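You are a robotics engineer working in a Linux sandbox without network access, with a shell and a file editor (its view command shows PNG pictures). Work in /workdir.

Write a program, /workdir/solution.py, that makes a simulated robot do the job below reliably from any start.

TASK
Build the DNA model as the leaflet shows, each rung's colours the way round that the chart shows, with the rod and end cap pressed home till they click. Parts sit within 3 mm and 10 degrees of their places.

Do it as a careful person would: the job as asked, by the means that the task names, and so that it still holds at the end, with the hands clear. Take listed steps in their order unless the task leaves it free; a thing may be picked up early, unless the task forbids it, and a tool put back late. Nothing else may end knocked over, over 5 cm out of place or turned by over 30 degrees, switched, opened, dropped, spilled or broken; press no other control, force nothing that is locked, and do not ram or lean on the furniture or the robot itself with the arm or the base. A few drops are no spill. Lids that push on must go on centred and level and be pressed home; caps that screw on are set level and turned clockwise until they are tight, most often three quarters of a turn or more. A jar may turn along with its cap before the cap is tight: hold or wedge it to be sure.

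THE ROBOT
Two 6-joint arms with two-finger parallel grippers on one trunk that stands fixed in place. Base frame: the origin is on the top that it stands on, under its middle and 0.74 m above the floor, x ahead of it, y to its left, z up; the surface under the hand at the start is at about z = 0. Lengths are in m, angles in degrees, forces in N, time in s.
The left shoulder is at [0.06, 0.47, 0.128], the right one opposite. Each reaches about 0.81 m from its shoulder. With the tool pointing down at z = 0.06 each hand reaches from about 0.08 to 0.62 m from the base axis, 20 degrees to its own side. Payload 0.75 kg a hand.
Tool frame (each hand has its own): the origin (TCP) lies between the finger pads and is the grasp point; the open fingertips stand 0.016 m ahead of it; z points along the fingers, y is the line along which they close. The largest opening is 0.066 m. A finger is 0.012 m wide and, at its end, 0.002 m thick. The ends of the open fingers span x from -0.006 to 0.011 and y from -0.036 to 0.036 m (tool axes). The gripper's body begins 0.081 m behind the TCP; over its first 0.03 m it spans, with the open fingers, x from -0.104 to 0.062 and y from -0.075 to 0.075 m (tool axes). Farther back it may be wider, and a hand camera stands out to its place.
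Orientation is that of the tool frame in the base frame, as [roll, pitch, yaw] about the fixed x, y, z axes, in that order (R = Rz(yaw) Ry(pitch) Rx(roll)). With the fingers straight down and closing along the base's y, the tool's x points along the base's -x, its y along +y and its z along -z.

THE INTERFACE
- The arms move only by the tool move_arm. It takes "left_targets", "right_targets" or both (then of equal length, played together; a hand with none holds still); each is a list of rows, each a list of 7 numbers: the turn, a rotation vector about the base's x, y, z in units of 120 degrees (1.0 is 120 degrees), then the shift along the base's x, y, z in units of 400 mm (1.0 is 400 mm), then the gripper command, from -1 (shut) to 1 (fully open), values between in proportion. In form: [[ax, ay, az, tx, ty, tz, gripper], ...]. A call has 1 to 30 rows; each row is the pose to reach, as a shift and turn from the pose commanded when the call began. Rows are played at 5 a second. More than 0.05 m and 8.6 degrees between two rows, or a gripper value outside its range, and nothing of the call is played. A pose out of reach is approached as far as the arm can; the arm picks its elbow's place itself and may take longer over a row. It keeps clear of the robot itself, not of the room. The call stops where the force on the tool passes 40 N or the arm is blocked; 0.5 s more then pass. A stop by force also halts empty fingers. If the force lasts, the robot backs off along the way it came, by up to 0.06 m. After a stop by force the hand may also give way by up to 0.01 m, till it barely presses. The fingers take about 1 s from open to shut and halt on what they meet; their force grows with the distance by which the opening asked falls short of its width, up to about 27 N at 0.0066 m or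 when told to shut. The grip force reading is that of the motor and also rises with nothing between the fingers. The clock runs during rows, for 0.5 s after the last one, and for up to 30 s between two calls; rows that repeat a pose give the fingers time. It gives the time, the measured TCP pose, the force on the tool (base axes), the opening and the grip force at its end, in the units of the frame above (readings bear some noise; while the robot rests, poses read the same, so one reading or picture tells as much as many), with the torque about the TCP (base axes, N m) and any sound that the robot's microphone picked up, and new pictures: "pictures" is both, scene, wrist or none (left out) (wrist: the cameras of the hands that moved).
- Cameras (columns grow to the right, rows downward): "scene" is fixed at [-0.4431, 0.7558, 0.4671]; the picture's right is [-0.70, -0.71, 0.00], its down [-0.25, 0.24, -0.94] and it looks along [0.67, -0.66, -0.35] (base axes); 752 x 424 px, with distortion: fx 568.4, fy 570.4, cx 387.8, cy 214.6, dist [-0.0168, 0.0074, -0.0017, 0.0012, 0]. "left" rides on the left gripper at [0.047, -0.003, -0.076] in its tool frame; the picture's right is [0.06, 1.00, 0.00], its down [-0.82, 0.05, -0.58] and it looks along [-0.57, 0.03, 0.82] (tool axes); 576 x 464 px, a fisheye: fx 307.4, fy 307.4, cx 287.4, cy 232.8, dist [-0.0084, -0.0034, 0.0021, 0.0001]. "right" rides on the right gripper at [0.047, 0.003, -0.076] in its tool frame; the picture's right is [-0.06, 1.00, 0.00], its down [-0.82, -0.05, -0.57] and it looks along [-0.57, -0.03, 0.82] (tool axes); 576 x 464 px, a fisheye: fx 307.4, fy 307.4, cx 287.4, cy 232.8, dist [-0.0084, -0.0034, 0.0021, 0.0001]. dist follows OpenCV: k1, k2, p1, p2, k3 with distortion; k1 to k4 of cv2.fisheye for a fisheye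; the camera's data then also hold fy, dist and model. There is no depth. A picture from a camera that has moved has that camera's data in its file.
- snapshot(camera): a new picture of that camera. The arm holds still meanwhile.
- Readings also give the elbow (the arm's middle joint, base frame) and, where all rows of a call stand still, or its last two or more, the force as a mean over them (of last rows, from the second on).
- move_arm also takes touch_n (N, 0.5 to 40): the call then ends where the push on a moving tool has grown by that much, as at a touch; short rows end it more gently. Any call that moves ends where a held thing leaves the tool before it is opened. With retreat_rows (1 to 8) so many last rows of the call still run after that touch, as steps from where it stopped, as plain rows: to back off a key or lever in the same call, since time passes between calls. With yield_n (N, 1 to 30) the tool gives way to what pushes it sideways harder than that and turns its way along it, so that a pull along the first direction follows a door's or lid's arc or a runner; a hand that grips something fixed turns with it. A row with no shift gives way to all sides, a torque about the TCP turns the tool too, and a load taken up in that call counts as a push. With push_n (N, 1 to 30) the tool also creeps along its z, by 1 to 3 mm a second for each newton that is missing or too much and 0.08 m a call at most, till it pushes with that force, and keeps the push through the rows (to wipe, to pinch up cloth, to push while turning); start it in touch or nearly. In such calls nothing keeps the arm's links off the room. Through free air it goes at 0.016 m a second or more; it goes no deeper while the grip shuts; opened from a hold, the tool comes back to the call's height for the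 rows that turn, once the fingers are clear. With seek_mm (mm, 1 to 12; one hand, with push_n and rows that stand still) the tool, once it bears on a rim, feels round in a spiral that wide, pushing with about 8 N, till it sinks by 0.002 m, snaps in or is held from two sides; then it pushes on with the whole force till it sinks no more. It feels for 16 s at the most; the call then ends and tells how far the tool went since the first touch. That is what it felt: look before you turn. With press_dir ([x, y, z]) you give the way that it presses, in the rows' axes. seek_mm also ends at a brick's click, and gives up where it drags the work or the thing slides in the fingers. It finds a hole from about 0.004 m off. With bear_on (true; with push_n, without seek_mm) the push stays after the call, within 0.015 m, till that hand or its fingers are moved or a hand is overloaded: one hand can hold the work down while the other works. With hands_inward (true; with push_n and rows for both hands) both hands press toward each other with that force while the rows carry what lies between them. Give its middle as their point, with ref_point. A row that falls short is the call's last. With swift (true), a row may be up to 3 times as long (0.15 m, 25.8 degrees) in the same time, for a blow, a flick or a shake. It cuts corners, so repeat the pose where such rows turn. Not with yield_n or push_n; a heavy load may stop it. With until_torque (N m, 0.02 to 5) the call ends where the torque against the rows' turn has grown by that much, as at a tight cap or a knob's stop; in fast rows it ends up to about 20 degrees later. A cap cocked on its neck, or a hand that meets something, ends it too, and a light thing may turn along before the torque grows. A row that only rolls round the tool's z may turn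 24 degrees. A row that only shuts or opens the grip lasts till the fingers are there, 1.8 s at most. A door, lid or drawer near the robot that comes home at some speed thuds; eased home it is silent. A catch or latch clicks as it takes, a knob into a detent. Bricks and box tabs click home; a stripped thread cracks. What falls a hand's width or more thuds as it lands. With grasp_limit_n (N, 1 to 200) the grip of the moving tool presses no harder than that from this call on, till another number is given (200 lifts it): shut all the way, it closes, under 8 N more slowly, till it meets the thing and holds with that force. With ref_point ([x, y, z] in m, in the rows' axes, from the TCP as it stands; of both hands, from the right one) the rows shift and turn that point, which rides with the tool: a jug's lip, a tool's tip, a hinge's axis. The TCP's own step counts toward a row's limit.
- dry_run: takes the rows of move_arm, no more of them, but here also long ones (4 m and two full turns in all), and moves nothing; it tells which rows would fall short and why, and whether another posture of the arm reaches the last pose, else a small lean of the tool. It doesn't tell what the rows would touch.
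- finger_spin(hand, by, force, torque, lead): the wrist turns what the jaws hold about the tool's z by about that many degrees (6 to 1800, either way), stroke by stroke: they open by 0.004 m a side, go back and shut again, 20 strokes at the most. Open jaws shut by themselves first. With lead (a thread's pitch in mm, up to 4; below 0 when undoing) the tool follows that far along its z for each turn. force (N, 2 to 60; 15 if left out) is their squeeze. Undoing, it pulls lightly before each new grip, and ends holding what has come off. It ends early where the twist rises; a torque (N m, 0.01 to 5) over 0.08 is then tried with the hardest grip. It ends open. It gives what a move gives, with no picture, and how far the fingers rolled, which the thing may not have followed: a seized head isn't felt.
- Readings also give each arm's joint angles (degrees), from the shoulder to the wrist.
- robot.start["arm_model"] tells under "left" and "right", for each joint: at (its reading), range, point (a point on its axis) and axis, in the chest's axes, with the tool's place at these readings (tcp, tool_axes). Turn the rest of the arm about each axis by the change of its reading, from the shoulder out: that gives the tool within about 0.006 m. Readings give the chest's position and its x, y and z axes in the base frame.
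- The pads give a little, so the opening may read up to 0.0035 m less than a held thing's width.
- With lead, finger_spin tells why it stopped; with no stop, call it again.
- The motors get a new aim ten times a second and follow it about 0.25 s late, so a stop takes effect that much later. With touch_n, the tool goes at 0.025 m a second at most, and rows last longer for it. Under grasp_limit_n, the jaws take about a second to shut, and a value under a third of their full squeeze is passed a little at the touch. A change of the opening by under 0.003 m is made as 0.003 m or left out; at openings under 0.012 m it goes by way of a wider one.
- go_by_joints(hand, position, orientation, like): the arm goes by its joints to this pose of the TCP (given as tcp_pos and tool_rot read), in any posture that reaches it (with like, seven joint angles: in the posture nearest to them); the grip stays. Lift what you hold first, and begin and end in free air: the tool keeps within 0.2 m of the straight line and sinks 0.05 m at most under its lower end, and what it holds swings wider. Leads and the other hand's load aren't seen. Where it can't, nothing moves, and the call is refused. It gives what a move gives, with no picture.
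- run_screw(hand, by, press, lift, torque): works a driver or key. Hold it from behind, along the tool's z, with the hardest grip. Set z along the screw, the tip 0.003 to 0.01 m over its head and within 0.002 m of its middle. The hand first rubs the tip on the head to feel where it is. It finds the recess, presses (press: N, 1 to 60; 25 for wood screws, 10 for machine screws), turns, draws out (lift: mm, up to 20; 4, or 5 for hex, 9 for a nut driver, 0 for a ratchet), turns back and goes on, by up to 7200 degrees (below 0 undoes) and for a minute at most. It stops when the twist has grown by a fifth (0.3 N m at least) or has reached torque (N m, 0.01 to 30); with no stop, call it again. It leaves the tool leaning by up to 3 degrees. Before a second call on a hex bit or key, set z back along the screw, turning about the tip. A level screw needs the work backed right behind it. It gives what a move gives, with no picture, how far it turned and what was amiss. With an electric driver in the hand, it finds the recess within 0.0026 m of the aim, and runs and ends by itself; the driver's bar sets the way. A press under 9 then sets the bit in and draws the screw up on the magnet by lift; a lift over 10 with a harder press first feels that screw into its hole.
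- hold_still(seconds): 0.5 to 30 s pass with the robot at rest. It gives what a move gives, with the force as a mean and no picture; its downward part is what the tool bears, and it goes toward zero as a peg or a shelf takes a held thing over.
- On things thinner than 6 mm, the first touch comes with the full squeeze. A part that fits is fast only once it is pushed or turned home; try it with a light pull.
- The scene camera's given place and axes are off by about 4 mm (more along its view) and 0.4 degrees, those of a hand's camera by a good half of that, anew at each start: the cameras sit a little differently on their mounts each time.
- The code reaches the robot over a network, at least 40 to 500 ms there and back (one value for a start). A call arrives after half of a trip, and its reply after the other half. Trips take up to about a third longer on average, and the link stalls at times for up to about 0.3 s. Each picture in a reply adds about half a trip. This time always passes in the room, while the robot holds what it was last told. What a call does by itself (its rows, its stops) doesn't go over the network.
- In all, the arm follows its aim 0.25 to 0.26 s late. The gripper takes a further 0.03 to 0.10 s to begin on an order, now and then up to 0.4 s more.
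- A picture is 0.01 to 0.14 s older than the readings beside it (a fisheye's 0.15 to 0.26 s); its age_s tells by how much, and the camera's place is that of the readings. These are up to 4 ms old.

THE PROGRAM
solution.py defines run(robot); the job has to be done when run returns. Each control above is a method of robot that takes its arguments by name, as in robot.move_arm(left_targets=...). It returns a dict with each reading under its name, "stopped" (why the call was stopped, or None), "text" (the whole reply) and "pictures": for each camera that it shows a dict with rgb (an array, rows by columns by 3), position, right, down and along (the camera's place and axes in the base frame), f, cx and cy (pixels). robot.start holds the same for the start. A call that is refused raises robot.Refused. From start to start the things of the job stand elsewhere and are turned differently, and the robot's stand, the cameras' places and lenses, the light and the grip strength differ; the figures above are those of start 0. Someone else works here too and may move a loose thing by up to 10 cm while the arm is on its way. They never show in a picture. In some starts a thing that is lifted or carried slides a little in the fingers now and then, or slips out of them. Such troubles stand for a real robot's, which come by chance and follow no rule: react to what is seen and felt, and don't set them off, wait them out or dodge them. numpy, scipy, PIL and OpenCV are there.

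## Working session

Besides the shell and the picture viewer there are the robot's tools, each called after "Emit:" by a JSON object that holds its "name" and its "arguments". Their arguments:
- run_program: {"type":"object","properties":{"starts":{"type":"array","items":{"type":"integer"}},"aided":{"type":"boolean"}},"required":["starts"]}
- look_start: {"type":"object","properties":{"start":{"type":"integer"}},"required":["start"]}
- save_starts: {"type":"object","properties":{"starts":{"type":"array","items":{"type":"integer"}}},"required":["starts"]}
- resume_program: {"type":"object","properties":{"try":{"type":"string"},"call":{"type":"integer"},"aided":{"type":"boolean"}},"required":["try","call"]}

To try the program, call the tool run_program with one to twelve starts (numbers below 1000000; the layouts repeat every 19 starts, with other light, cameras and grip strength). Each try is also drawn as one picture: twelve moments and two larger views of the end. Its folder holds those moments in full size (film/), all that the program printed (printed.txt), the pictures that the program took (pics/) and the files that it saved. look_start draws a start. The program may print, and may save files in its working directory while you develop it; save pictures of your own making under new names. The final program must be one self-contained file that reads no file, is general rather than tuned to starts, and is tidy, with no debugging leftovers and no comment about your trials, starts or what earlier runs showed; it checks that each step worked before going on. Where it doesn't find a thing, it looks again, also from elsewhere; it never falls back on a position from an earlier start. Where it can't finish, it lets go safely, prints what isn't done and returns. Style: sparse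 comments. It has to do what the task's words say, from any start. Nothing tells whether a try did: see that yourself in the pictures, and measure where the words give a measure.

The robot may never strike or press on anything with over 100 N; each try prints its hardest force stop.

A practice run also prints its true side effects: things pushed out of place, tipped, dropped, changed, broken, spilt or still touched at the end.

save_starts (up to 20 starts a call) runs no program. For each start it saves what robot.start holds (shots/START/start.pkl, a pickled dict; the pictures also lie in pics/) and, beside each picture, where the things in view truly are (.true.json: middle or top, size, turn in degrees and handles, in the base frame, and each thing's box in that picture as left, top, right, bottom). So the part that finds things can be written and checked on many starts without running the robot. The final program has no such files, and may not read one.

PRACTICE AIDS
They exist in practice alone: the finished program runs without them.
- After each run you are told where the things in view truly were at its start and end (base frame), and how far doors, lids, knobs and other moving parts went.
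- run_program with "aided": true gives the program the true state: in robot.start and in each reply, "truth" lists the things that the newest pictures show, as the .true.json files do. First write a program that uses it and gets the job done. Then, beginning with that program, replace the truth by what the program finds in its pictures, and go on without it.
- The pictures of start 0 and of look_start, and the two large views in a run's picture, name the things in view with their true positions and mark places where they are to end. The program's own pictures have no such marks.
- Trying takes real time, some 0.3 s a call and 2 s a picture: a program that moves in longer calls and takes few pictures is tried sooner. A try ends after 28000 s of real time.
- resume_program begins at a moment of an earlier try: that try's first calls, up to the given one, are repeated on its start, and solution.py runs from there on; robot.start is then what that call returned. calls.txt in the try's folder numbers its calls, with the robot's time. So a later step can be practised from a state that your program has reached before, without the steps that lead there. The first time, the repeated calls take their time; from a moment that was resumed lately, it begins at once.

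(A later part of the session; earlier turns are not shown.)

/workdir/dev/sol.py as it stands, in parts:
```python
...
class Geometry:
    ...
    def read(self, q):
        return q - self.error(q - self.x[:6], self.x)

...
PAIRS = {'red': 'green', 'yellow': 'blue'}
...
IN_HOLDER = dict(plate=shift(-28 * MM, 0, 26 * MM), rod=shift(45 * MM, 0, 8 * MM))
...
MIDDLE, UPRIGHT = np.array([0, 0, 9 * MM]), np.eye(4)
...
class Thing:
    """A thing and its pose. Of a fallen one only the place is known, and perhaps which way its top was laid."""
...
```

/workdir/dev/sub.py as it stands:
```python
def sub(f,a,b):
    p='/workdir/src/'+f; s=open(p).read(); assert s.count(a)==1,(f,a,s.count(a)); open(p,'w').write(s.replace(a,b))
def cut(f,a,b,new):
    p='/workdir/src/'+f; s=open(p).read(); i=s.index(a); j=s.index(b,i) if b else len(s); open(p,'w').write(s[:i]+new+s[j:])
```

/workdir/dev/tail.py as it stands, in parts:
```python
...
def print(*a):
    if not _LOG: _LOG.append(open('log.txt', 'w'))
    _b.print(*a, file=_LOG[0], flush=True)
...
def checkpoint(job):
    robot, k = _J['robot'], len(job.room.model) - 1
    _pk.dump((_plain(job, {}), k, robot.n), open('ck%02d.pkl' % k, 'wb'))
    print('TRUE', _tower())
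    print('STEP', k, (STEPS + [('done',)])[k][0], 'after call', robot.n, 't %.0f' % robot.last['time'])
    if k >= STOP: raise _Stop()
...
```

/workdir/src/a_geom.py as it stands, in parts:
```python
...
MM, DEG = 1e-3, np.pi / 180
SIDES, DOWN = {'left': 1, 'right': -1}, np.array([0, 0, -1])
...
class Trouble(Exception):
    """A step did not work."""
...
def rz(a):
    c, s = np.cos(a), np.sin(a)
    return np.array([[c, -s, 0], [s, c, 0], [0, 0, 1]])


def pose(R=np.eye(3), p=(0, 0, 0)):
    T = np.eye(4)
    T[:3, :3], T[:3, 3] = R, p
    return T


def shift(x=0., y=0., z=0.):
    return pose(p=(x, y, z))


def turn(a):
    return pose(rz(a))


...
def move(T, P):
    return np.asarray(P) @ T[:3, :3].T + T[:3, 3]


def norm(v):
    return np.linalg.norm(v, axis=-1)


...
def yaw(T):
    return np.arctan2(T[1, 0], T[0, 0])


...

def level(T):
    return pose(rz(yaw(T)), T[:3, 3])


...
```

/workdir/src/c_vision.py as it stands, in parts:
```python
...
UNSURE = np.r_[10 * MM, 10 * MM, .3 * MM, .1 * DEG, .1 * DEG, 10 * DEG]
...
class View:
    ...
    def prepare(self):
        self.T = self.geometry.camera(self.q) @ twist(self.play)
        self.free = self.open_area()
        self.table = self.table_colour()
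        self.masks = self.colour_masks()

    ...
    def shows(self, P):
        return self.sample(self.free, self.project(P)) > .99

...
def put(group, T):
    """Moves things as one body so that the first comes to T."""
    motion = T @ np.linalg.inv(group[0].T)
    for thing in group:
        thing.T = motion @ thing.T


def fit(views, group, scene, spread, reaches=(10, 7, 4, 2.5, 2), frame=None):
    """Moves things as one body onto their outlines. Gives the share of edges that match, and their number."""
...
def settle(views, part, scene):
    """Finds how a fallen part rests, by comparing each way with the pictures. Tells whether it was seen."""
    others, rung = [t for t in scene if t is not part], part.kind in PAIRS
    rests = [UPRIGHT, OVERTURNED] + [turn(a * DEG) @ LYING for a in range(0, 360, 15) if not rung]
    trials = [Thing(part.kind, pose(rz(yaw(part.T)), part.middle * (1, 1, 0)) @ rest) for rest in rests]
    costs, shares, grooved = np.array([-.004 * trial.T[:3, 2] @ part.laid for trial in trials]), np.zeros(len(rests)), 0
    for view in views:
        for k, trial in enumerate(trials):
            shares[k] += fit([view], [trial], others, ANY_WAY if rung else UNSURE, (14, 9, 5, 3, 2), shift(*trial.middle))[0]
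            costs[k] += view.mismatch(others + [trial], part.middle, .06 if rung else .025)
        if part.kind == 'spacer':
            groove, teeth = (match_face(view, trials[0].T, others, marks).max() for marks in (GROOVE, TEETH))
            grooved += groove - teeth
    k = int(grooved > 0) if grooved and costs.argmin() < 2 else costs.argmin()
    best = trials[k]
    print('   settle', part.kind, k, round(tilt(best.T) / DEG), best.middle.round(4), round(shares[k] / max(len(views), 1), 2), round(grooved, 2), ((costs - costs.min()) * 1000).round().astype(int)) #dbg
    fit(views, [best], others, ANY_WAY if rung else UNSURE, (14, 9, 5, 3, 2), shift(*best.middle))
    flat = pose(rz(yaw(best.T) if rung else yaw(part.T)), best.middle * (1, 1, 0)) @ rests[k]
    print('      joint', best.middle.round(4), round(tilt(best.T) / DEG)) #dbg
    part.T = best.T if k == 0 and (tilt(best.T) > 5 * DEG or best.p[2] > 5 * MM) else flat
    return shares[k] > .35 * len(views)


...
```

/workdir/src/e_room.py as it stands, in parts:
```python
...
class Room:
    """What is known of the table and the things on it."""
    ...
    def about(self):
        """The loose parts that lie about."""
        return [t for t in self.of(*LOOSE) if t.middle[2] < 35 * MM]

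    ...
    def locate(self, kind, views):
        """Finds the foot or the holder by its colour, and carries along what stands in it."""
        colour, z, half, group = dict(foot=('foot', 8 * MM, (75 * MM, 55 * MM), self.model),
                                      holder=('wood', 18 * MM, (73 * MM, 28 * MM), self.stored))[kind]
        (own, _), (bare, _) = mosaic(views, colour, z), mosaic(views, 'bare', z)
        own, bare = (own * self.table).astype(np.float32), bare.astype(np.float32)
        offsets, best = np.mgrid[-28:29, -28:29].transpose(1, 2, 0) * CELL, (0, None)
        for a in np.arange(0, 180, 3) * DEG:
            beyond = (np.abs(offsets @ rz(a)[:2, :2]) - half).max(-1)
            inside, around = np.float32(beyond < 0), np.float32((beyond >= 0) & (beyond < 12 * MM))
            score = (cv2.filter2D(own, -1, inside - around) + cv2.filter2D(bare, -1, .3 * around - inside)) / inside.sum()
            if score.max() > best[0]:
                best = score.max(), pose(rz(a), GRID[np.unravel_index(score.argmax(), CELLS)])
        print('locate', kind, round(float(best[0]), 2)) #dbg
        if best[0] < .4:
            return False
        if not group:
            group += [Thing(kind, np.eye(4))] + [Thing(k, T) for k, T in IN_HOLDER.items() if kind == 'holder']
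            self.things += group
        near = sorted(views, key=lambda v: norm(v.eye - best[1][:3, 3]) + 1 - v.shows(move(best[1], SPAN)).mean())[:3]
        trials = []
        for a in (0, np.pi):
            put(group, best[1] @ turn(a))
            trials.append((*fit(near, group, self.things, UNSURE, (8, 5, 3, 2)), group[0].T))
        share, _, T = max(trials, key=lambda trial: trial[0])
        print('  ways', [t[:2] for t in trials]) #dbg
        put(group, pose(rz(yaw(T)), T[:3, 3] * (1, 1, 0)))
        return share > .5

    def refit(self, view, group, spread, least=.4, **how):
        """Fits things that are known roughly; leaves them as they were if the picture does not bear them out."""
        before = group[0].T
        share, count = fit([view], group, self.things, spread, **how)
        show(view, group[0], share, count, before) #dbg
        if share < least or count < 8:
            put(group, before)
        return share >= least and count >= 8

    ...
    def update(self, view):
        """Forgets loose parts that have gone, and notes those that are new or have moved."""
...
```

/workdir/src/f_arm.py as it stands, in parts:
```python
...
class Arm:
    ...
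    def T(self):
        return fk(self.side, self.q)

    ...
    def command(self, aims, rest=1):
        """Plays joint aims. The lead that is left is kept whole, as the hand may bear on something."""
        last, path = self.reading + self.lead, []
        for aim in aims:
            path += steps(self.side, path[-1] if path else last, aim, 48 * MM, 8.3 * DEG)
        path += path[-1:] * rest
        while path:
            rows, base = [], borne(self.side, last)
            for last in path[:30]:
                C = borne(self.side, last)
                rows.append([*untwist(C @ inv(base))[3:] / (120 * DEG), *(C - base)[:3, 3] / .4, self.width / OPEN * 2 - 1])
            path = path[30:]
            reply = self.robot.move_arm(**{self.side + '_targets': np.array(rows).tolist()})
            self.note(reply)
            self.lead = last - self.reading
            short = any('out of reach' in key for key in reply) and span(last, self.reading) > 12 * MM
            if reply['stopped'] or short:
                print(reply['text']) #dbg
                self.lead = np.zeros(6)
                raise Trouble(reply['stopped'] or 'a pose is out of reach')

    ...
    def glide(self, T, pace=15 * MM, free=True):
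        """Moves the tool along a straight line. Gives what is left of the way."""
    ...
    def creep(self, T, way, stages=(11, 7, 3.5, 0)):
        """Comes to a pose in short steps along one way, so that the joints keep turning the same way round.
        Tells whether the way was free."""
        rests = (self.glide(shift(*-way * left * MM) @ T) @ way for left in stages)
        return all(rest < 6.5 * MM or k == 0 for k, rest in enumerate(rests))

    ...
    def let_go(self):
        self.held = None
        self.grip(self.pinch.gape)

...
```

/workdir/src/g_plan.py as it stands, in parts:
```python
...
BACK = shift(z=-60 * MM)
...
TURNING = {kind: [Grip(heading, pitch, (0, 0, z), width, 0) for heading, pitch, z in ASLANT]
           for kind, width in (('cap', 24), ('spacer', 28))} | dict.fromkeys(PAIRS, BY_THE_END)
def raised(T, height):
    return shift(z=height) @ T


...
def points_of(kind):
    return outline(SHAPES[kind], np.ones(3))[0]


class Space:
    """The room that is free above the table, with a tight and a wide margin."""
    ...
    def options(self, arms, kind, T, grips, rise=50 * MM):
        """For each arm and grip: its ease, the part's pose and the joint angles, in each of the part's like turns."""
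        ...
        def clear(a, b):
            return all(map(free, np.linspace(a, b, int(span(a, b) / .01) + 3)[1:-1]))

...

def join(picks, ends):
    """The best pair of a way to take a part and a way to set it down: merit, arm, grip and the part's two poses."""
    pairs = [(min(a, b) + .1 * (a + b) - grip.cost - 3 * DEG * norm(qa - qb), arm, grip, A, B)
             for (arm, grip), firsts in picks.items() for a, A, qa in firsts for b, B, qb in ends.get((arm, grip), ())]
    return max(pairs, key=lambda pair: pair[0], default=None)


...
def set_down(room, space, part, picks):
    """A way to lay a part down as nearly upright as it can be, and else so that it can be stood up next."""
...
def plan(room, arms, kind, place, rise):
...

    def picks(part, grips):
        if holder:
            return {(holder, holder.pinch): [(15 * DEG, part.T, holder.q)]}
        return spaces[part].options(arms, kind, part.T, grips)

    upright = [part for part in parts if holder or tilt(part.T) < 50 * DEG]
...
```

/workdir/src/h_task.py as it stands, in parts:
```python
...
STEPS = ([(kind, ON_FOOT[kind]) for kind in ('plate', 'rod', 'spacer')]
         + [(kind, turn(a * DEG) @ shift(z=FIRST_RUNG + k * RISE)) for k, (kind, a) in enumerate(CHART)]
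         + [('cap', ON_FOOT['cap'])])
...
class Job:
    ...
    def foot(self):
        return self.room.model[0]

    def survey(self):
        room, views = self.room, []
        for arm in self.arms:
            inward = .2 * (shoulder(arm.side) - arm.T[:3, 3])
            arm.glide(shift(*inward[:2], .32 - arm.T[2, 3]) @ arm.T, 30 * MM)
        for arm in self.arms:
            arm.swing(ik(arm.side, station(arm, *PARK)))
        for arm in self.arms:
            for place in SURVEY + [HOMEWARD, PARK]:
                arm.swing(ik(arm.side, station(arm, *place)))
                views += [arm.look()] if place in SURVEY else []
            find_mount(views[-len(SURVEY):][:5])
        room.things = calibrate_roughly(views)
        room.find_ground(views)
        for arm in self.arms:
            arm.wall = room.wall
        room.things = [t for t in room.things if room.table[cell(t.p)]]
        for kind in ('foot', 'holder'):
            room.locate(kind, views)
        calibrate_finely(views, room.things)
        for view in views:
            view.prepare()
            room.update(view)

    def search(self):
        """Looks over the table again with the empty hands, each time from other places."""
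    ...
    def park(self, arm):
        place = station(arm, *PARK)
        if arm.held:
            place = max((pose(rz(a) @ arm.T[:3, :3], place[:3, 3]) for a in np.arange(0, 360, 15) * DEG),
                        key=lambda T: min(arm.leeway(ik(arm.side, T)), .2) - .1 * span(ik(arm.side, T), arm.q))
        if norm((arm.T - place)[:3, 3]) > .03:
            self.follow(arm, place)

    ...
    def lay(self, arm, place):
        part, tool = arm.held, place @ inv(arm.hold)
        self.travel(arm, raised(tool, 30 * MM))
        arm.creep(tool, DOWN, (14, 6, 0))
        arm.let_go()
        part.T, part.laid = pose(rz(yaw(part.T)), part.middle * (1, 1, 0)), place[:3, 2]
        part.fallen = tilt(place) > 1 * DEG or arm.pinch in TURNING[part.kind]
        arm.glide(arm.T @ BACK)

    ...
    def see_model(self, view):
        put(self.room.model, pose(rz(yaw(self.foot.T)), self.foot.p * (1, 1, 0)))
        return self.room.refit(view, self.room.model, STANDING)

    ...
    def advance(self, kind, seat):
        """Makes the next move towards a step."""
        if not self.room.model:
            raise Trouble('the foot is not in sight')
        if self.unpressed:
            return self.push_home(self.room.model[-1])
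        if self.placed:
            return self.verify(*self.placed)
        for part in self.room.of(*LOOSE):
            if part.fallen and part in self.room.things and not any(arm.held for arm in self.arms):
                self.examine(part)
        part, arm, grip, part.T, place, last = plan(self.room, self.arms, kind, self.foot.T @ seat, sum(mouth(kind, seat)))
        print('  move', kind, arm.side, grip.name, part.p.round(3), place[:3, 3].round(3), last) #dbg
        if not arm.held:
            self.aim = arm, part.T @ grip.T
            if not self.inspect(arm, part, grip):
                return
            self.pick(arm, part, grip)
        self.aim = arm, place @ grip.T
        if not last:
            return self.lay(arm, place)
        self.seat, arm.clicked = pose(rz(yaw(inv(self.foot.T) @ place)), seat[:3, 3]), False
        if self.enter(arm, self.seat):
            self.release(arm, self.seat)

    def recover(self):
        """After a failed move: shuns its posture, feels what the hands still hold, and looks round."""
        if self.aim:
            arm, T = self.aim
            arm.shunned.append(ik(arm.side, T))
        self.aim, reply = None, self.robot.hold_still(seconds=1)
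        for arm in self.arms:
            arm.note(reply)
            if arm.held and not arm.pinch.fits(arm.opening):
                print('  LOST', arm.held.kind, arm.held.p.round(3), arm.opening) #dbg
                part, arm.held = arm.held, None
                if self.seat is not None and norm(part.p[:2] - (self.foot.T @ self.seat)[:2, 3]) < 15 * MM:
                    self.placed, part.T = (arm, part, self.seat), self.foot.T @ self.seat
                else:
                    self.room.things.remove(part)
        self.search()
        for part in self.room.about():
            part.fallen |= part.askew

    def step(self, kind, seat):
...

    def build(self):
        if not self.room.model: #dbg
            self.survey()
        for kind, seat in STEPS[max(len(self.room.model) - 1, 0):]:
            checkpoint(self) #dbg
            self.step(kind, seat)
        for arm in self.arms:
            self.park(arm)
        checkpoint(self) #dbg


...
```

```bash
cd /workdir/runs; for r in 032_*; do echo == $r; grep -v "glide\|locate\|ways\|REPLY" $r/log.txt | cut -c1-230 | head -90; done
```

```text
== 032_start0
   new red [0.308 0.283 0.   ] True
   moved red [0.311 0.289 0.   ] True
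  SEARCH [('cap', 0.09, 0.32), ('red', 0.02, -0.34), ('red', 0.31, 0.29), ('yellow', 0.31, -0.21), ('yellow', 0.31, 0.04)]
TRUE foot [0.131, -0.013] 101 | nam:z11,a180,t0,d46 bla:z30,a144,t0,d0 red:z46,a0,t0,d0 red:z62,a215,t0,d0 yel:z78,a71,t0,d0 yel:z94,a287,t0,d0 yel:z110,a323,t0,d0 cen:z12,a180,t0,d0 red:z125,a179,t0,d0 yel:z141,a215,t0,d0 red:z15
STEP 11 red after call 475 t 859
   moved red [0.303 0.284 0.   ] True
   478 fit red share 0.00 0 [0. 0. 0. 0. 0. 0.]
   moved red [0.314 0.287 0.   ] True
   480 fit red share 0.00 0 [0. 0. 0. 0. 0. 0.]
   482 fit red share 0.00 0 [0. 0. 0. 0. 0. 0.]
   moved red [0.308 0.295 0.   ] True
   484 fit red share 0.00 0 [0. 0. 0. 0. 0. 0.]
   settle red 1 160 [0.3091 0.2887 0.0121] 0.55 0 [45  0]
      joint [0.3093 0.2863 0.0136] 163
  plan red ends 15 merit -14
  move red right (-90, 52, (47.5, 16.5, 17)) [ 0.023 -0.343 -0.   ] [-0.044 -0.256  0.   ] False
   487 fit red share 0.75 156 [-0.4  0.8 -0.7  0.  -0.  -0. ]
   MARKS red [np.float64(0.875), np.float64(0.8125)]
   opening 0.0123 [-0.3 -0.6  1.7 -0.3  0.1 -0.1]
  plan red ends 15 merit 13
  move red right (191, 48, (0, 0, 12.5)) [-0.044 -0.257  0.   ] [ 0.127 -0.013  0.174] True
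   502 fit red share 0.66 93 [ 0.8 -1.7 -0.7  0.  -0.  -1.2]
   MARKS red [np.float64(0.875), np.float64(0.9375)]
   opening 0.0264 [ 0.2  0.1  0.7  0.2  0.  -0. ]
   top [-0.75 -1.25] 0.61 0.27 40
   512 fit red share 0.91 123 [-0.7  0.3 -1.5 -0.2 -0.8 -0.4]
   HOLD red True [ 0.6 -0.5 -0.9 -0.   0.8 -0.5]
   SINK red [ 0.5  0.4 -0.2]
   SINK red [ 1.2  0.6 -0.2]
   524 fit foot share 0.75 294 [ 0.  -0.7 -2.7 -0.2  0.1  0.4]
   524 fit red share 0.83 96 [ 0.5  0.1  0.3 -0.6  0.1  1.1]
   THERE red 0.203 0.233
   CHECK red [ 0.5  0.1  0.3 -0.6  0.1  1.1] False
TRUE foot [0.131, -0.013] 101 | nam:z11,a180,t0,d46 bla:z30,a144,t0,d0 red:z46,a0,t0,d0 red:z62,a215,t0,d0 yel:z78,a71,t0,d0 yel:z94,a287,t0,d0 yel:z109,a323,t0,d0 cen:z12,a180,t0,d0 red:z125,a179,t0,d0 yel:z141,a215,t0,d0 red:z15
STEP 12 yellow after call 524 t 962
  plan yellow ends 15 merit 18
  move yellow right (176, 48, (0, 0, 12.5)) [ 0.308 -0.208  0.   ] [ 0.127 -0.013  0.187] True
   528 fit yellow share 0.69 115 [ 1.   0.2 -0.4  0.  -0.   0.2]
   MARKS yellow [np.float64(1.0), np.float64(0.8125)]
   opening 0.0268 [ 0.3  0.7  1.1 -0.1  0.   0.1]
   top [-0.75 -0.5 ] 0.6 0.29 47
   536 fit yellow share 0.90 120 [-1.2  0.7  0.2 -0.1 -0.1  0.1]
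   HOLD yellow True [-0.8 -0.6  0.4 -0.1  0.1  0. ]
   SINK yellow [ 1.4 -0.1  0.2]
   SINK yellow [2.  0.3 2.3]
   547 fit foot share 0.79 252 [-0.8 -0.  -2.6 -0.2  0.1  0.1]
   547 fit yellow share 0.86 131 [ 0.  -0.3 -0.3 -0.3  0.2  1.6]
   THERE yellow 0.212 0.239
   CHECK yellow [ 0.  -0.3 -0.3 -0.3  0.2  1.6] False
TRUE foot [0.131, -0.013] 101 | nam:z11,a180,t0,d46 bla:z30,a144,t0,d0 red:z46,a0,t0,d0 red:z62,a215,t0,d0 yel:z78,a71,t0,d0 yel:z94,a287,t0,d0 yel:z109,a323,t0,d0 cen:z12,a180,t0,d0 red:z125,a179,t0,d0 yel:z141,a215,t0,d0 red:z15
STEP 13 yellow after call 547 t 1000
  plan yellow ends 15 merit 10
  move yellow left (4, 90, (0, 0, 12.5)) [0.312 0.042 0.   ] [0.308 0.032 0.   ] False
   552 fit yellow share 0.56 95 [ 0.3 -0.8 -0.1 -0.   0.  -0. ]
   MARKS yellow [np.float64(1.0), np.float64(0.75)]
   opening 0.0268 [-0.7 -2.   3.4  0.3 -0.2 -0.2]
  plan yellow ends 15 merit 19
  move yellow right (11, 48, (0, 0, 12.5)) [0.308 0.032 0.   ] [ 0.127 -0.014  0.203] True
   567 fit yellow share 0.62 120 [-0.1 -0.6 -0.2  0.   0.  -0.2]
   MARKS yellow [np.float64(1.0), np.float64(1.0)]
   opening 0.0264 [ 1.   1.8 -0.2 -0.3  0.2  0.3]
   top [-1.25  0.5 ] 0.61 0.42 40
   575 fit yellow share 0.91 126 [ 1.  -0.5  0.1 -0.5  0.3  0.1]
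   HOLD yellow True [ 0.3 -0.6 -0.8  0.3  0.5  0.4]
   SINK yellow [1.2 0.9 2.3]
   SINK yellow [0.8 1.2 5.2]
   586 fit foot share 0.66 259 [ 0.2  0.8 -2.5 -0.1  0.2 -0.4]
   586 fit yellow share 0.81 118 [-0.1 -0.3 -0.3  0.1  0.1  0.3]
   THERE yellow 0.235 0.259
   CHECK yellow [-0.1 -0.3 -0.3  0.1  0.1  0.3] False
TRUE foot [0.131, -0.013] 101 | nam:z11,a180,t0,d46 bla:z30,a144,t0,d0 red:z46,a0,t0,d0 red:z62,a215,t0,d0 yel:z78,a71,t0,d0 yel:z94,a287,t0,d0 yel:z109,a323,t0,d0 cen:z12,a180,t0,d0 red:z125,a179,t0,d0 yel:z141,a215,t0,d0 red:z15
STEP 14 red after call 586 t 1074
  plan red ends 15 merit 5
  move red left (180, 228, (-27, 0, 5)) [0.309 0.286 0.022] [0.339 0.148 0.041] False
   589 fit red share 0.00 0 [0. 0. 0. 0. 0. 0.]
   MARKS red [np.float64(0.8125), np.float64(1.0)]
   opening 0.0189 [ 0.4  0.8 -0.2  0.3  0.1  0. ]
   604 fit red share 0.00 0 [0. 0. 0. 0. 0. 0.]
  TROUBLE red it is not in sight
TRUE foot [0.131, -0.013] 101 | nam:z11,a180,t0,d46 bla:z30,a144,t0,d0 red:z46,a0,t0,d0 red:z62,a215,t0,d0 yel:z78,a71,t0,d0 yel:z94,a287,t0,d0 yel:z109,a323,t0,d0 cen:z12,a180,t0,d0 red:z125,a179,t0,d0 yel:z141,a215,t0,d0 red:z15
   new red [0.337 0.161 0.   ] True
  SEARCH [('cap', 0.09, 0.32), ('red', 0.34, 0.16)]
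   631 fit red share 0.00 0 [0. 0. 0. 0. 0. 0.]
   633 fit red share 0.00 0 [0. 0. 0. 0. 0. 0.]
   635 fit red share 0.00 0 [0. 0. 0. 0. 0. 0.]
   637 fit red share 0.00 0 [0. 0. 0. 0. 0. 0.]
   settle red 0 1 [0.3367 0.163  0.0087] 0.68 0 [ 0 67]
      joint [0.337  0.1621 0.0101] 0
  plan red ends 15 merit 11
  move red left (176, 60, (0, 0, 12.5)) [0.337 0.162 0.   ] [0.34 0.16 0.  ] False
```

```bash
cd /workdir; cp -r src bak/src_032; cat src/d_calib.py
```

```text
# ---------------------------------------------------------------- self-calibration

PLAY = np.r_[[.3 * MM] * 3, [.08 * DEG] * 3]


def adjust(links, softness, steps=3):
    """Fits the arms' geometry and the things' places on the table to matched points in many views."""
    views, things = (list(dict.fromkeys(link[k] for link in links)) for k in (0, 1))
    geometries = list(dict.fromkeys(view.geometry for view in views))
    sizes = [16] * len(geometries) + [6] * len(views) + [3] * len(things)
    slots = dict(zip(geometries + views + things, np.split(np.arange(sum(sizes)), np.cumsum(sizes))))
    prior = np.concatenate([g.spread for g in geometries] + [PLAY] * len(views) + [(.1, .1, 1)] * len(things)) ** -2
    for _ in range(steps):
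        state = np.concatenate([g.x - g.guess for g in geometries] + [v.play for v in views] + [np.zeros(3 * len(things))])
        H, b = np.diag(prior), prior * state
        slopes = {}
        for view in views:
            C = view.geometry.camera(view.q)
            slopes[view] = np.array([untwist(inv(view.geometry.camera(view.q, d)) @ C) for d in np.eye(16) * 1e-5]).T / 1e-5
        for view, thing, P, n, found, weight in links:
            r, J = view.misfit(thing.T, P, n, found)
            J = np.c_[J @ slopes[view], -J, J @ carry_over(inv(view.T) @ thing.T)[:, (0, 1, 5)]]
            weight = weight / (1 + (r / softness) ** 2)
            at = np.r_[slots[view.geometry], slots[view], slots[thing]]
            H[np.ix_(at, at)] += J.T @ (J * weight[:, None])
            b[at] += J.T @ (weight * r)
        x = -np.linalg.solve(H, b)
        for geometry in geometries:
            geometry.x = geometry.x + x[slots[geometry]]
        for view in views:
            view.play = view.play + x[slots[view]]
            view.T = view.geometry.camera(view.q) @ twist(view.play)
        for thing in things:
            dx, dy, da = x[slots[thing]]
            thing.T = thing.T @ pose(rz(da), (dx, dy, 0))


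def alike(a, b, distance, angle=15 * DEG):
    """Whether two sightings may be one thing."""
    turned = abs(wrap(yaw(a.T) - yaw(b.T), 2 * np.pi if a.kind in PAIRS else np.pi))
    return a.kind == b.kind and norm(a.p - b.p) < distance and (turned < angle or a.kind in ('spacer', 'cap'))


def pair_up(new, known, motions, distance):
    """Of several motions takes the one that lays most new things on known ones, and gives those pairs."""
    best, best_score = {}, 0
    for M, cost in motions:
        pairs, score = {}, -cost
        for thing in new:
            moved = Thing(thing.kind, M @ thing.T)
            near = [k for k in known if alike(moved, k, distance)]
            if near:
                pairs[thing] = min(near, key=lambda k: norm(k.p - moved.p))
                score += 1 - .5 * norm(pairs[thing].p - moved.p) / distance
        if score > best_score:
            best, best_score = pairs, score
    return best


def chart_one_side(views):
    """Strings one arm's views together by the things that they share."""
    things, links = [], []
    for view in views:
        view.prepare()
        sightings = view.spot()
        new = [s[0] for s in sightings]
        steps = [k.p - t.p for t in new for k in things if alike(t, k, .05)] + [np.zeros(3)]
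        pairs = pair_up(new, things, [(shift(*d), norm(d) / .07) for d in steps], .022)
        for thing, P, uv in sightings:
            if thing not in pairs:
                things.append(thing)
            weight = np.full(2 * len(P), .3 if thing.kind in PAIRS else .03)
            links.append((view, pairs.get(thing, thing), P.repeat(2, 0), np.tile(np.eye(2), (len(P), 1)), uv.repeat(2, 0), weight))
        for softness in (20, 4) if links else ():
            adjust(links, softness, 2)
    return links


def find_mount(views):
    """Places a camera on its hand by the corners of the open fingertips."""
    view, geometry = views[0], views[0].geometry
    light = np.max([v.linear[..., 1] / (v.table[1] / 255) ** 2.2 for v in views], 0)
    tips = move(inv(geometry.nominal), [(8 * MM, s * view.opening / 2, 16 * MM) for s in (-1, 1)])
    corners = []
    for s, guess in zip((-1, 1), view.pixel(tips)):
        grid = guess + np.mgrid[-24:24:.25, -24:24:.25].transpose(1, 2, 0)
        patch = view.sample(light, grid)
        dark = grid[patch < np.percentile(patch, (3, 60)).mean()]
        reach = dark @ (-s * .6, -.8)
        corners.append(dark[reach > reach.max() - .3].mean(0))
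    x = np.zeros(3)
    for _ in range(4):
        error = (view.pixel(tips - x) - corners).ravel()
        slope = np.array([(view.pixel(tips - x - d) - corners).ravel() - error for d in np.eye(3) * 1e-5]).T / 1e-5
        x -= np.linalg.lstsq(slope, error, rcond=None)[0]
    if np.abs(error).max() < 1.5 and norm(x) < 12 * MM:
        geometry.guess[10:13] = geometry.x[10:13] = x
        geometry.spread[10:13] = .5 * MM


def calibrate_roughly(views):
    """Finds both arms' geometry from where the parts appear in the survey pictures. Gives the parts."""
    left, right = (chart_one_side([v for v in views if v.geometry.side == side]) for side in SIDES)
    if not left or not right:
        raise Trouble('no parts in sight')

    def swing(side, a):
        return shift(*shoulder(side)) @ turn(a) @ shift(*-shoulder(side))

    angles = np.arange(-6, 6.1, 1.5) * DEG
    motions = [(swing('left', -a) @ swing('right', b), np.hypot(a, b) * 5) for a in angles for b in angles]
    pairs = pair_up(*(list(dict.fromkeys(link[1] for link in links)) for links in (right, left)), motions, .02)
    links = left + [(view, pairs.get(thing, thing), *rest) for view, thing, *rest in right]
    for softness in (40, 10, 3):
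        adjust(links, softness)
    things = []
    for _, thing, *_ in links:
        if not any(alike(thing, other, .02) for other in things):
            things.append(thing)
    for view in views:
        view.prepare()
    return things


def calibrate_finely(views, things):
    for reach in (5, 3, 2):
        links = []
        for view in views:
            for thing in things:
                if thing.kind in (*PAIRS, 'foot') and norm(thing.p - view.eye) < .48 and view.shows(move(thing.T, SPAN)).any():
                    *match, sought = view.edges(thing, things, reach)
                    r = view.misfit(thing.T, *match[:3])[0]
                    if (np.abs(r) < .6 * reach).sum() > max(.5 * sought, 12):
                        links.append((view, thing, *match[:3], match[3] * min(1, 30 / len(r)) ** .5))
        adjust(links, .15 * reach + .3)
    print('calibration', len(links), np.median(np.abs(np.concatenate([l[0].misfit(l[1].T, *l[2:5])[0] for l in links])))) #dbg


SPAN = np.array([(-40, 0, 10), (0, 0, 10), (40, 0, 10)]) * MM
```

```bash
cd /workdir/runs; for f in 0[12][0-9]_*/log.txt 03*/log.txt; do python3 - $f <<'E'
import sys,re
L=open(sys.argv[1]).read()
f=re.findall(r'foot \[([-\d., ]+)\] (-?\d+)',L)
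u=list(dict.fromkeys(f)); tr=re.findall(r'TROUBLE (.*)',L)
loc=re.findall(r'locate foot ([\d.]+)',L)
if len(u)>1 or tr: print(sys.argv[1][:-8],u[:4],[t[:38] for t in tr[:4]],loc[1:5])
E
done
```

```text
022_start0 [('0.131, -0.013', '101')] ['plate stopped in row 9 (right hand): t', 'yellow its place is out of reach', 'red stopped in row 5 (left hand): the ', 'red it is not in sight'] ['1.04', '0.52', '0.48', '0.49']
022_start4 [('0.421, 0.037', '-100'), ('0.422, 0.037', '-100')] [] []
022_start9 [('0.281, -0.059', '-178'), ('0.282, -0.059', '-178')] ['red it is not on the model', 'red it is not on the model', 'red it is not where it was', 'red it is not where it was'] ['0.49', '0.52', '0.4', '0.44']
026_start20 [('0.267, -0.002', '-83'), ('0.268, -0.002', '-82')] [] []
026_start24 [('0.139, 0.046', '-90'), ('0.139, 0.047', '-90')] [] []
026_start25 [('0.244, -0.025', '-81'), ('0.243, -0.025', '-81')] ['yellow the grip missed'] ['0.51']
026_start30 [('0.44, -0.051', '-84')] ['yellow the model is not where it was'] ['0.53']
027_start23 [('0.421, 0.037', '-100')] ['plate there is no way to take it', 'plate no clear way', 'plate there is no way to take it', 'plate there is no way to take it'] ['1.04', '1.05', '1.04', '1.04']
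027_start34 [('0.173, 0.015', '-111')] ['red it is not in sight'] ['0.43']
027_start35 [('0.195, 0.036', '-88')] ['cap stopped in row 9 (left hand): the '] ['0.4']
027_start36 [('0.192, -0.039', '72')] ['plate there is no way to take it', 'plate there is no way to take it', 'plate there is no way to take it', 'plate there is no way to take it'] ['1.04', '1.05', '1.05', '1.04']
027_start37 [('0.256, -0.023', '107')] ['red stopped in row 8 (left hand): the ', 'red it is not in sight'] ['0.5', '0.51']
029_start1 [('0.267, -0.002', '-83')] ['it is not where it was', 'it is not where it was'] ['1.05', '1.06', '1.06']
031_start1 [('0.267, -0.002', '-83')] ['it is not where it was', 'a pose is out of reach'] ['1.06', '1.06', '1.06']
032_start0 [('0.131, -0.013', '101')] ['red it is not in sight'] ['0.51']
```

```bash
cd /workdir/dev; cat > q.py <<'E'
from sub import *
sub('d_calib.py','''    for _ in range(steps):
        state''','''    for _ in range(steps):
        state''')
sub('d_calib.py','''    views, things = (list(dict.fromkeys(link[k] for link in links)) for k in (0, 1))
''','''    if not links:
        return
    views, things = (list(dict.fromkeys(link[k] for link in links)) for k in (0, 1))
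''')
sub('d_calib.py','for softness in (20, 4) if links else ():','for softness in (20, 4):')
sub('d_calib.py','''

SPAN = np.array([(-40, 0, 10), (0, 0, 10), (40, 0, 10)]) * MM
''','')
sub('d_calib.py','''PLAY = np.r_[[.3 * MM] * 3, [.08 * DEG] * 3]
''','''PLAY = np.r_[[.3 * MM] * 3, [.08 * DEG] * 3]
SPAN = np.array([(-40, 0, 10), (0, 0, 10), (40, 0, 10)]) * MM
''')
cut('e_room.py','        if best[0] < .4:','    def refit','''        if best[0] < .3:
            return
        if not group:
            group += [Thing(kind, best[1])] + [Thing(k, best[1] @ T) for k, T in IN_HOLDER.items() if kind == 'holder']
            self.things += group
        near = sorted(views, key=lambda v: norm(v.eye - best[1][:3, 3]) + 1 - v.shows(move(best[1], SPAN)).mean())[:3]
        trials = [(.4, group[0].T)]
        for a in (0, np.pi):
            put(group, best[1] @ turn(a))
            trials.append((fit(near, group, self.things, UNSURE, (8, 5, 3, 2))[0], group[0].T))
        print('  ways', [t[0] for t in trials]) #dbg
        put(group, on_table(max(trials, key=lambda trial: trial[0])[1]))

''')
sub('a_geom.py','''def level(T):
    return pose(rz(yaw(T)), T[:3, 3])
''','''def on_table(T):
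    return pose(rz(yaw(T)), T[:3, 3] * (1, 1, 0))
''')
sub('h_task.py','put(self.room.model, pose(rz(yaw(self.foot.T)), self.foot.p * (1, 1, 0)))','put(self.room.model, on_table(self.foot.T))')
sub('h_task.py','part.T, part.laid = pose(rz(yaw(part.T)), part.middle * (1, 1, 0)), place[:3, 2]','part.T, part.laid = on_table(part.T @ shift(*MIDDLE)), place[:3, 2]')
sub('h_task.py','arm.pinch in TURNING[part.kind]','arm.pinch in TURNING.get(part.kind, ())')
sub('c_vision.py','Thing(part.kind, pose(rz(yaw(part.T)), part.middle * (1, 1, 0)) @ rest)','Thing(part.kind, on_table(part.T @ shift(*MIDDLE)) @ rest)')
sub('f_arm.py','''            reply = self.robot.move_arm(**{self.side + '_targets': np.array(rows).tolist()})
''','''            try:
                reply = self.robot.move_arm(**{self.side + '_targets': np.array(rows).tolist()})
            except self.robot.Refused as error:
                raise Trouble(error) from error
''')
sub('h_task.py','''        room, views = self.room, []
        for arm in self.arms:
            inward''','''        """Looks over the table with both hands, calibrates them by what they see, and maps the things."""
        room, views = Room(), []
        for arm in self.arms:
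            inward''')
sub('h_task.py','''            view.prepare()
            room.update(view)

''','''            view.prepare()
            room.update(view)
        self.room = room

''')
sub('h_task.py','''        if not self.room.model:
            raise Trouble('the foot is not in sight')
''','''        if not self.room.things:
            self.survey()
        if not self.room.model:
            raise Trouble('the foot is not in sight')
''')
sub('h_task.py','''        self.search()
        for part in self.room.about():''','''        if self.room.things:
            self.search()
        for part in self.room.about():''')
cut('h_task.py','    def build(self):',None,'''    def withdraw(self):
        """Lays down what the hands still hold, and takes them clear."""
        for arm in self.arms:
            with suppress(Trouble):
                if arm.held and not self.placed:
                    way = set_down(self.room, Space(self.room, [arm.held]), arm.held, in_hand(arm))
                    if way:
                        self.lay(arm, way[-1])
            with suppress(Trouble):
                if arm.held:
                    height = move(arm.held.T, points_of(arm.held.kind))[:, 2].min()
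                    arm.creep(raised(arm.T, -height), DOWN, np.arange(height / MM, 0, -5))
            with suppress(Trouble):
                if arm.held:
                    arm.let_go()
                    arm.glide(arm.T @ BACK)
        for arm in self.arms:
            with suppress(Trouble):
                self.park(arm)

    def build(self):
        if not self.room.things: self.survey() #dbg
        for k, (kind, seat) in enumerate(STEPS):
            if k < len(self.room.model) - 1: continue #dbg
            checkpoint(self) #dbg
            try:
                self.step(kind, seat)
            except Trouble as error:
                left = [f'{kind} rung' if kind in PAIRS else kind for kind, _ in STEPS[k:]]
                print(f'Stopped at the {left[0]}: {error}. Not fitted: {", ".join(left)}.')
                break
        self.withdraw()
        checkpoint(self) #dbg


def run(robot):
    Job(robot).build()
''')
sub('g_plan.py','''    def picks(part, grips):
        if holder:
            return {(holder, holder.pinch): [(15 * DEG, part.T, holder.q)]}
        return spaces[part].options(arms, kind, part.T, grips)
''','''    def picks(part, grips):
        return in_hand(holder) if holder else spaces[part].options(arms, kind, part.T, grips)
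''')
sub('g_plan.py','''def join(picks, ends):''','''def in_hand(arm):
    """The one option that an arm has on the part that it holds."""
    return {(arm, arm.pinch): [(15 * DEG, arm.held.T, arm.q)]}


def join(picks, ends):''')
E
python q.py; grep -n "level(" ../src/*.py | grep -v on_level; ./build.sh; sed -n '/def step/,/def withdraw/p' ../src/h_task.py
```

```text
    def step(self, kind, seat):
        count, trouble, self.seat = max(len(self.room.model), 1), None, None
        for _ in range(24):
            try:
                if trouble:
                    self.recover()
                trouble = None
                self.advance(kind, seat)
            except Trouble as error:
                trouble = error
                print('  TROUBLE', kind, error) #dbg
                note_trouble(kind, error) #dbg
            if len(self.room.model) > count and not self.unpressed:
                for arm in self.arms:
                    arm.shunned = []
                return
        raise trouble or Trouble('it does not stay in place')

    def withdraw(self):
```

```bash
cd /workdir; cat dev/mk.sh; cat dev/build.sh; ls dev src runs | head -150; wc -l src/*.py
```

```text
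#!/bin/bash
# usage: mk.sh STOP [RESUME_FILE] ; builds the development solution
cd /workdir; dev/build.sh
{ cat dev/sol.py dev/tail.py; [ -f dev/extra.py ] && cat dev/extra.py; echo "STOP, RESUME, STATES = ${1:-99}, '${2:+/workdir/runs/$2}', True"; } > solution.py
python -c "import ast;ast.parse(open('/workdir/solution.py').read())"
#!/bin/bash
cd /workdir; cat src/[a-z]_*.py > dev/sol.py
dev:
arm1.py
ba0.py
ba1.py
base0.py
build.sh
cam.py
exp1.py
exp2.py
kfit.py
kin.py
lay.py
mk.sh
ov.py
probe.py
probe2.py
probe3.py
probe_drop.py
probe_turn.py
q.py
rec.py
shares.py
sol.py
st.py
sub.py
t_aim.py
t_cal.py
t_dyn.py
t_dyn2.py
t_dyn3.py
t_face.py
t_fall.py
t_plan.py
t_plate.py
t_settle.py
t_shape.py
t_spot.py
t_teeth.py
t_top.py
t_turn.py
tail.py
util.py
vis.py

runs:
002_start1
003_start1
004_start1
005_start1
006_start0
006_start15
006_start18
006_start3
006_start4
006_start8
007_start1
007_start13
007_start15
007_start18
007_start2
007_start5
007_start8
007_start9
008_start2
009_start2
010_start2
011_start2
012_start2
013_start1
013_start13
013_start5
013_start8
014_start8
015_start6
015_start7
015_start8
016_start10
016_start11
016_start12
016_start6
016_start7
016_start8
017_start6
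018_start6
019_start6
020_start6
021_start17
022_start0
022_start3
022_start4
022_start9
023_start4
024_start4
025_start14
025_start16
025_start18
025_start3
026_start20
026_start21
026_start24
026_start25
026_start26
026_start30
026_start31
026_start32
027_start19
027_start22
027_start23
027_start27
027_start28
027_start29
027_start33
027_start34
027_start35
027_start36
027_start37
028_start1
028_start6
029_start1
029_start6
030_start1
031_start1
031_start6
031_start8
032_start0

src:
a_geom.py
b_parts.py
c_vision.py
d_calib.py
e_room.py
f_arm.py
g_plan.py
h_task.py
  184 src/a_geom.py
  169 src/b_parts.py
  327 src/c_vision.py
  141 src/d_calib.py
  158 src/e_room.py
  160 src/f_arm.py
  245 src/g_plan.py
  427 src/h_task.py
 1811 total
```

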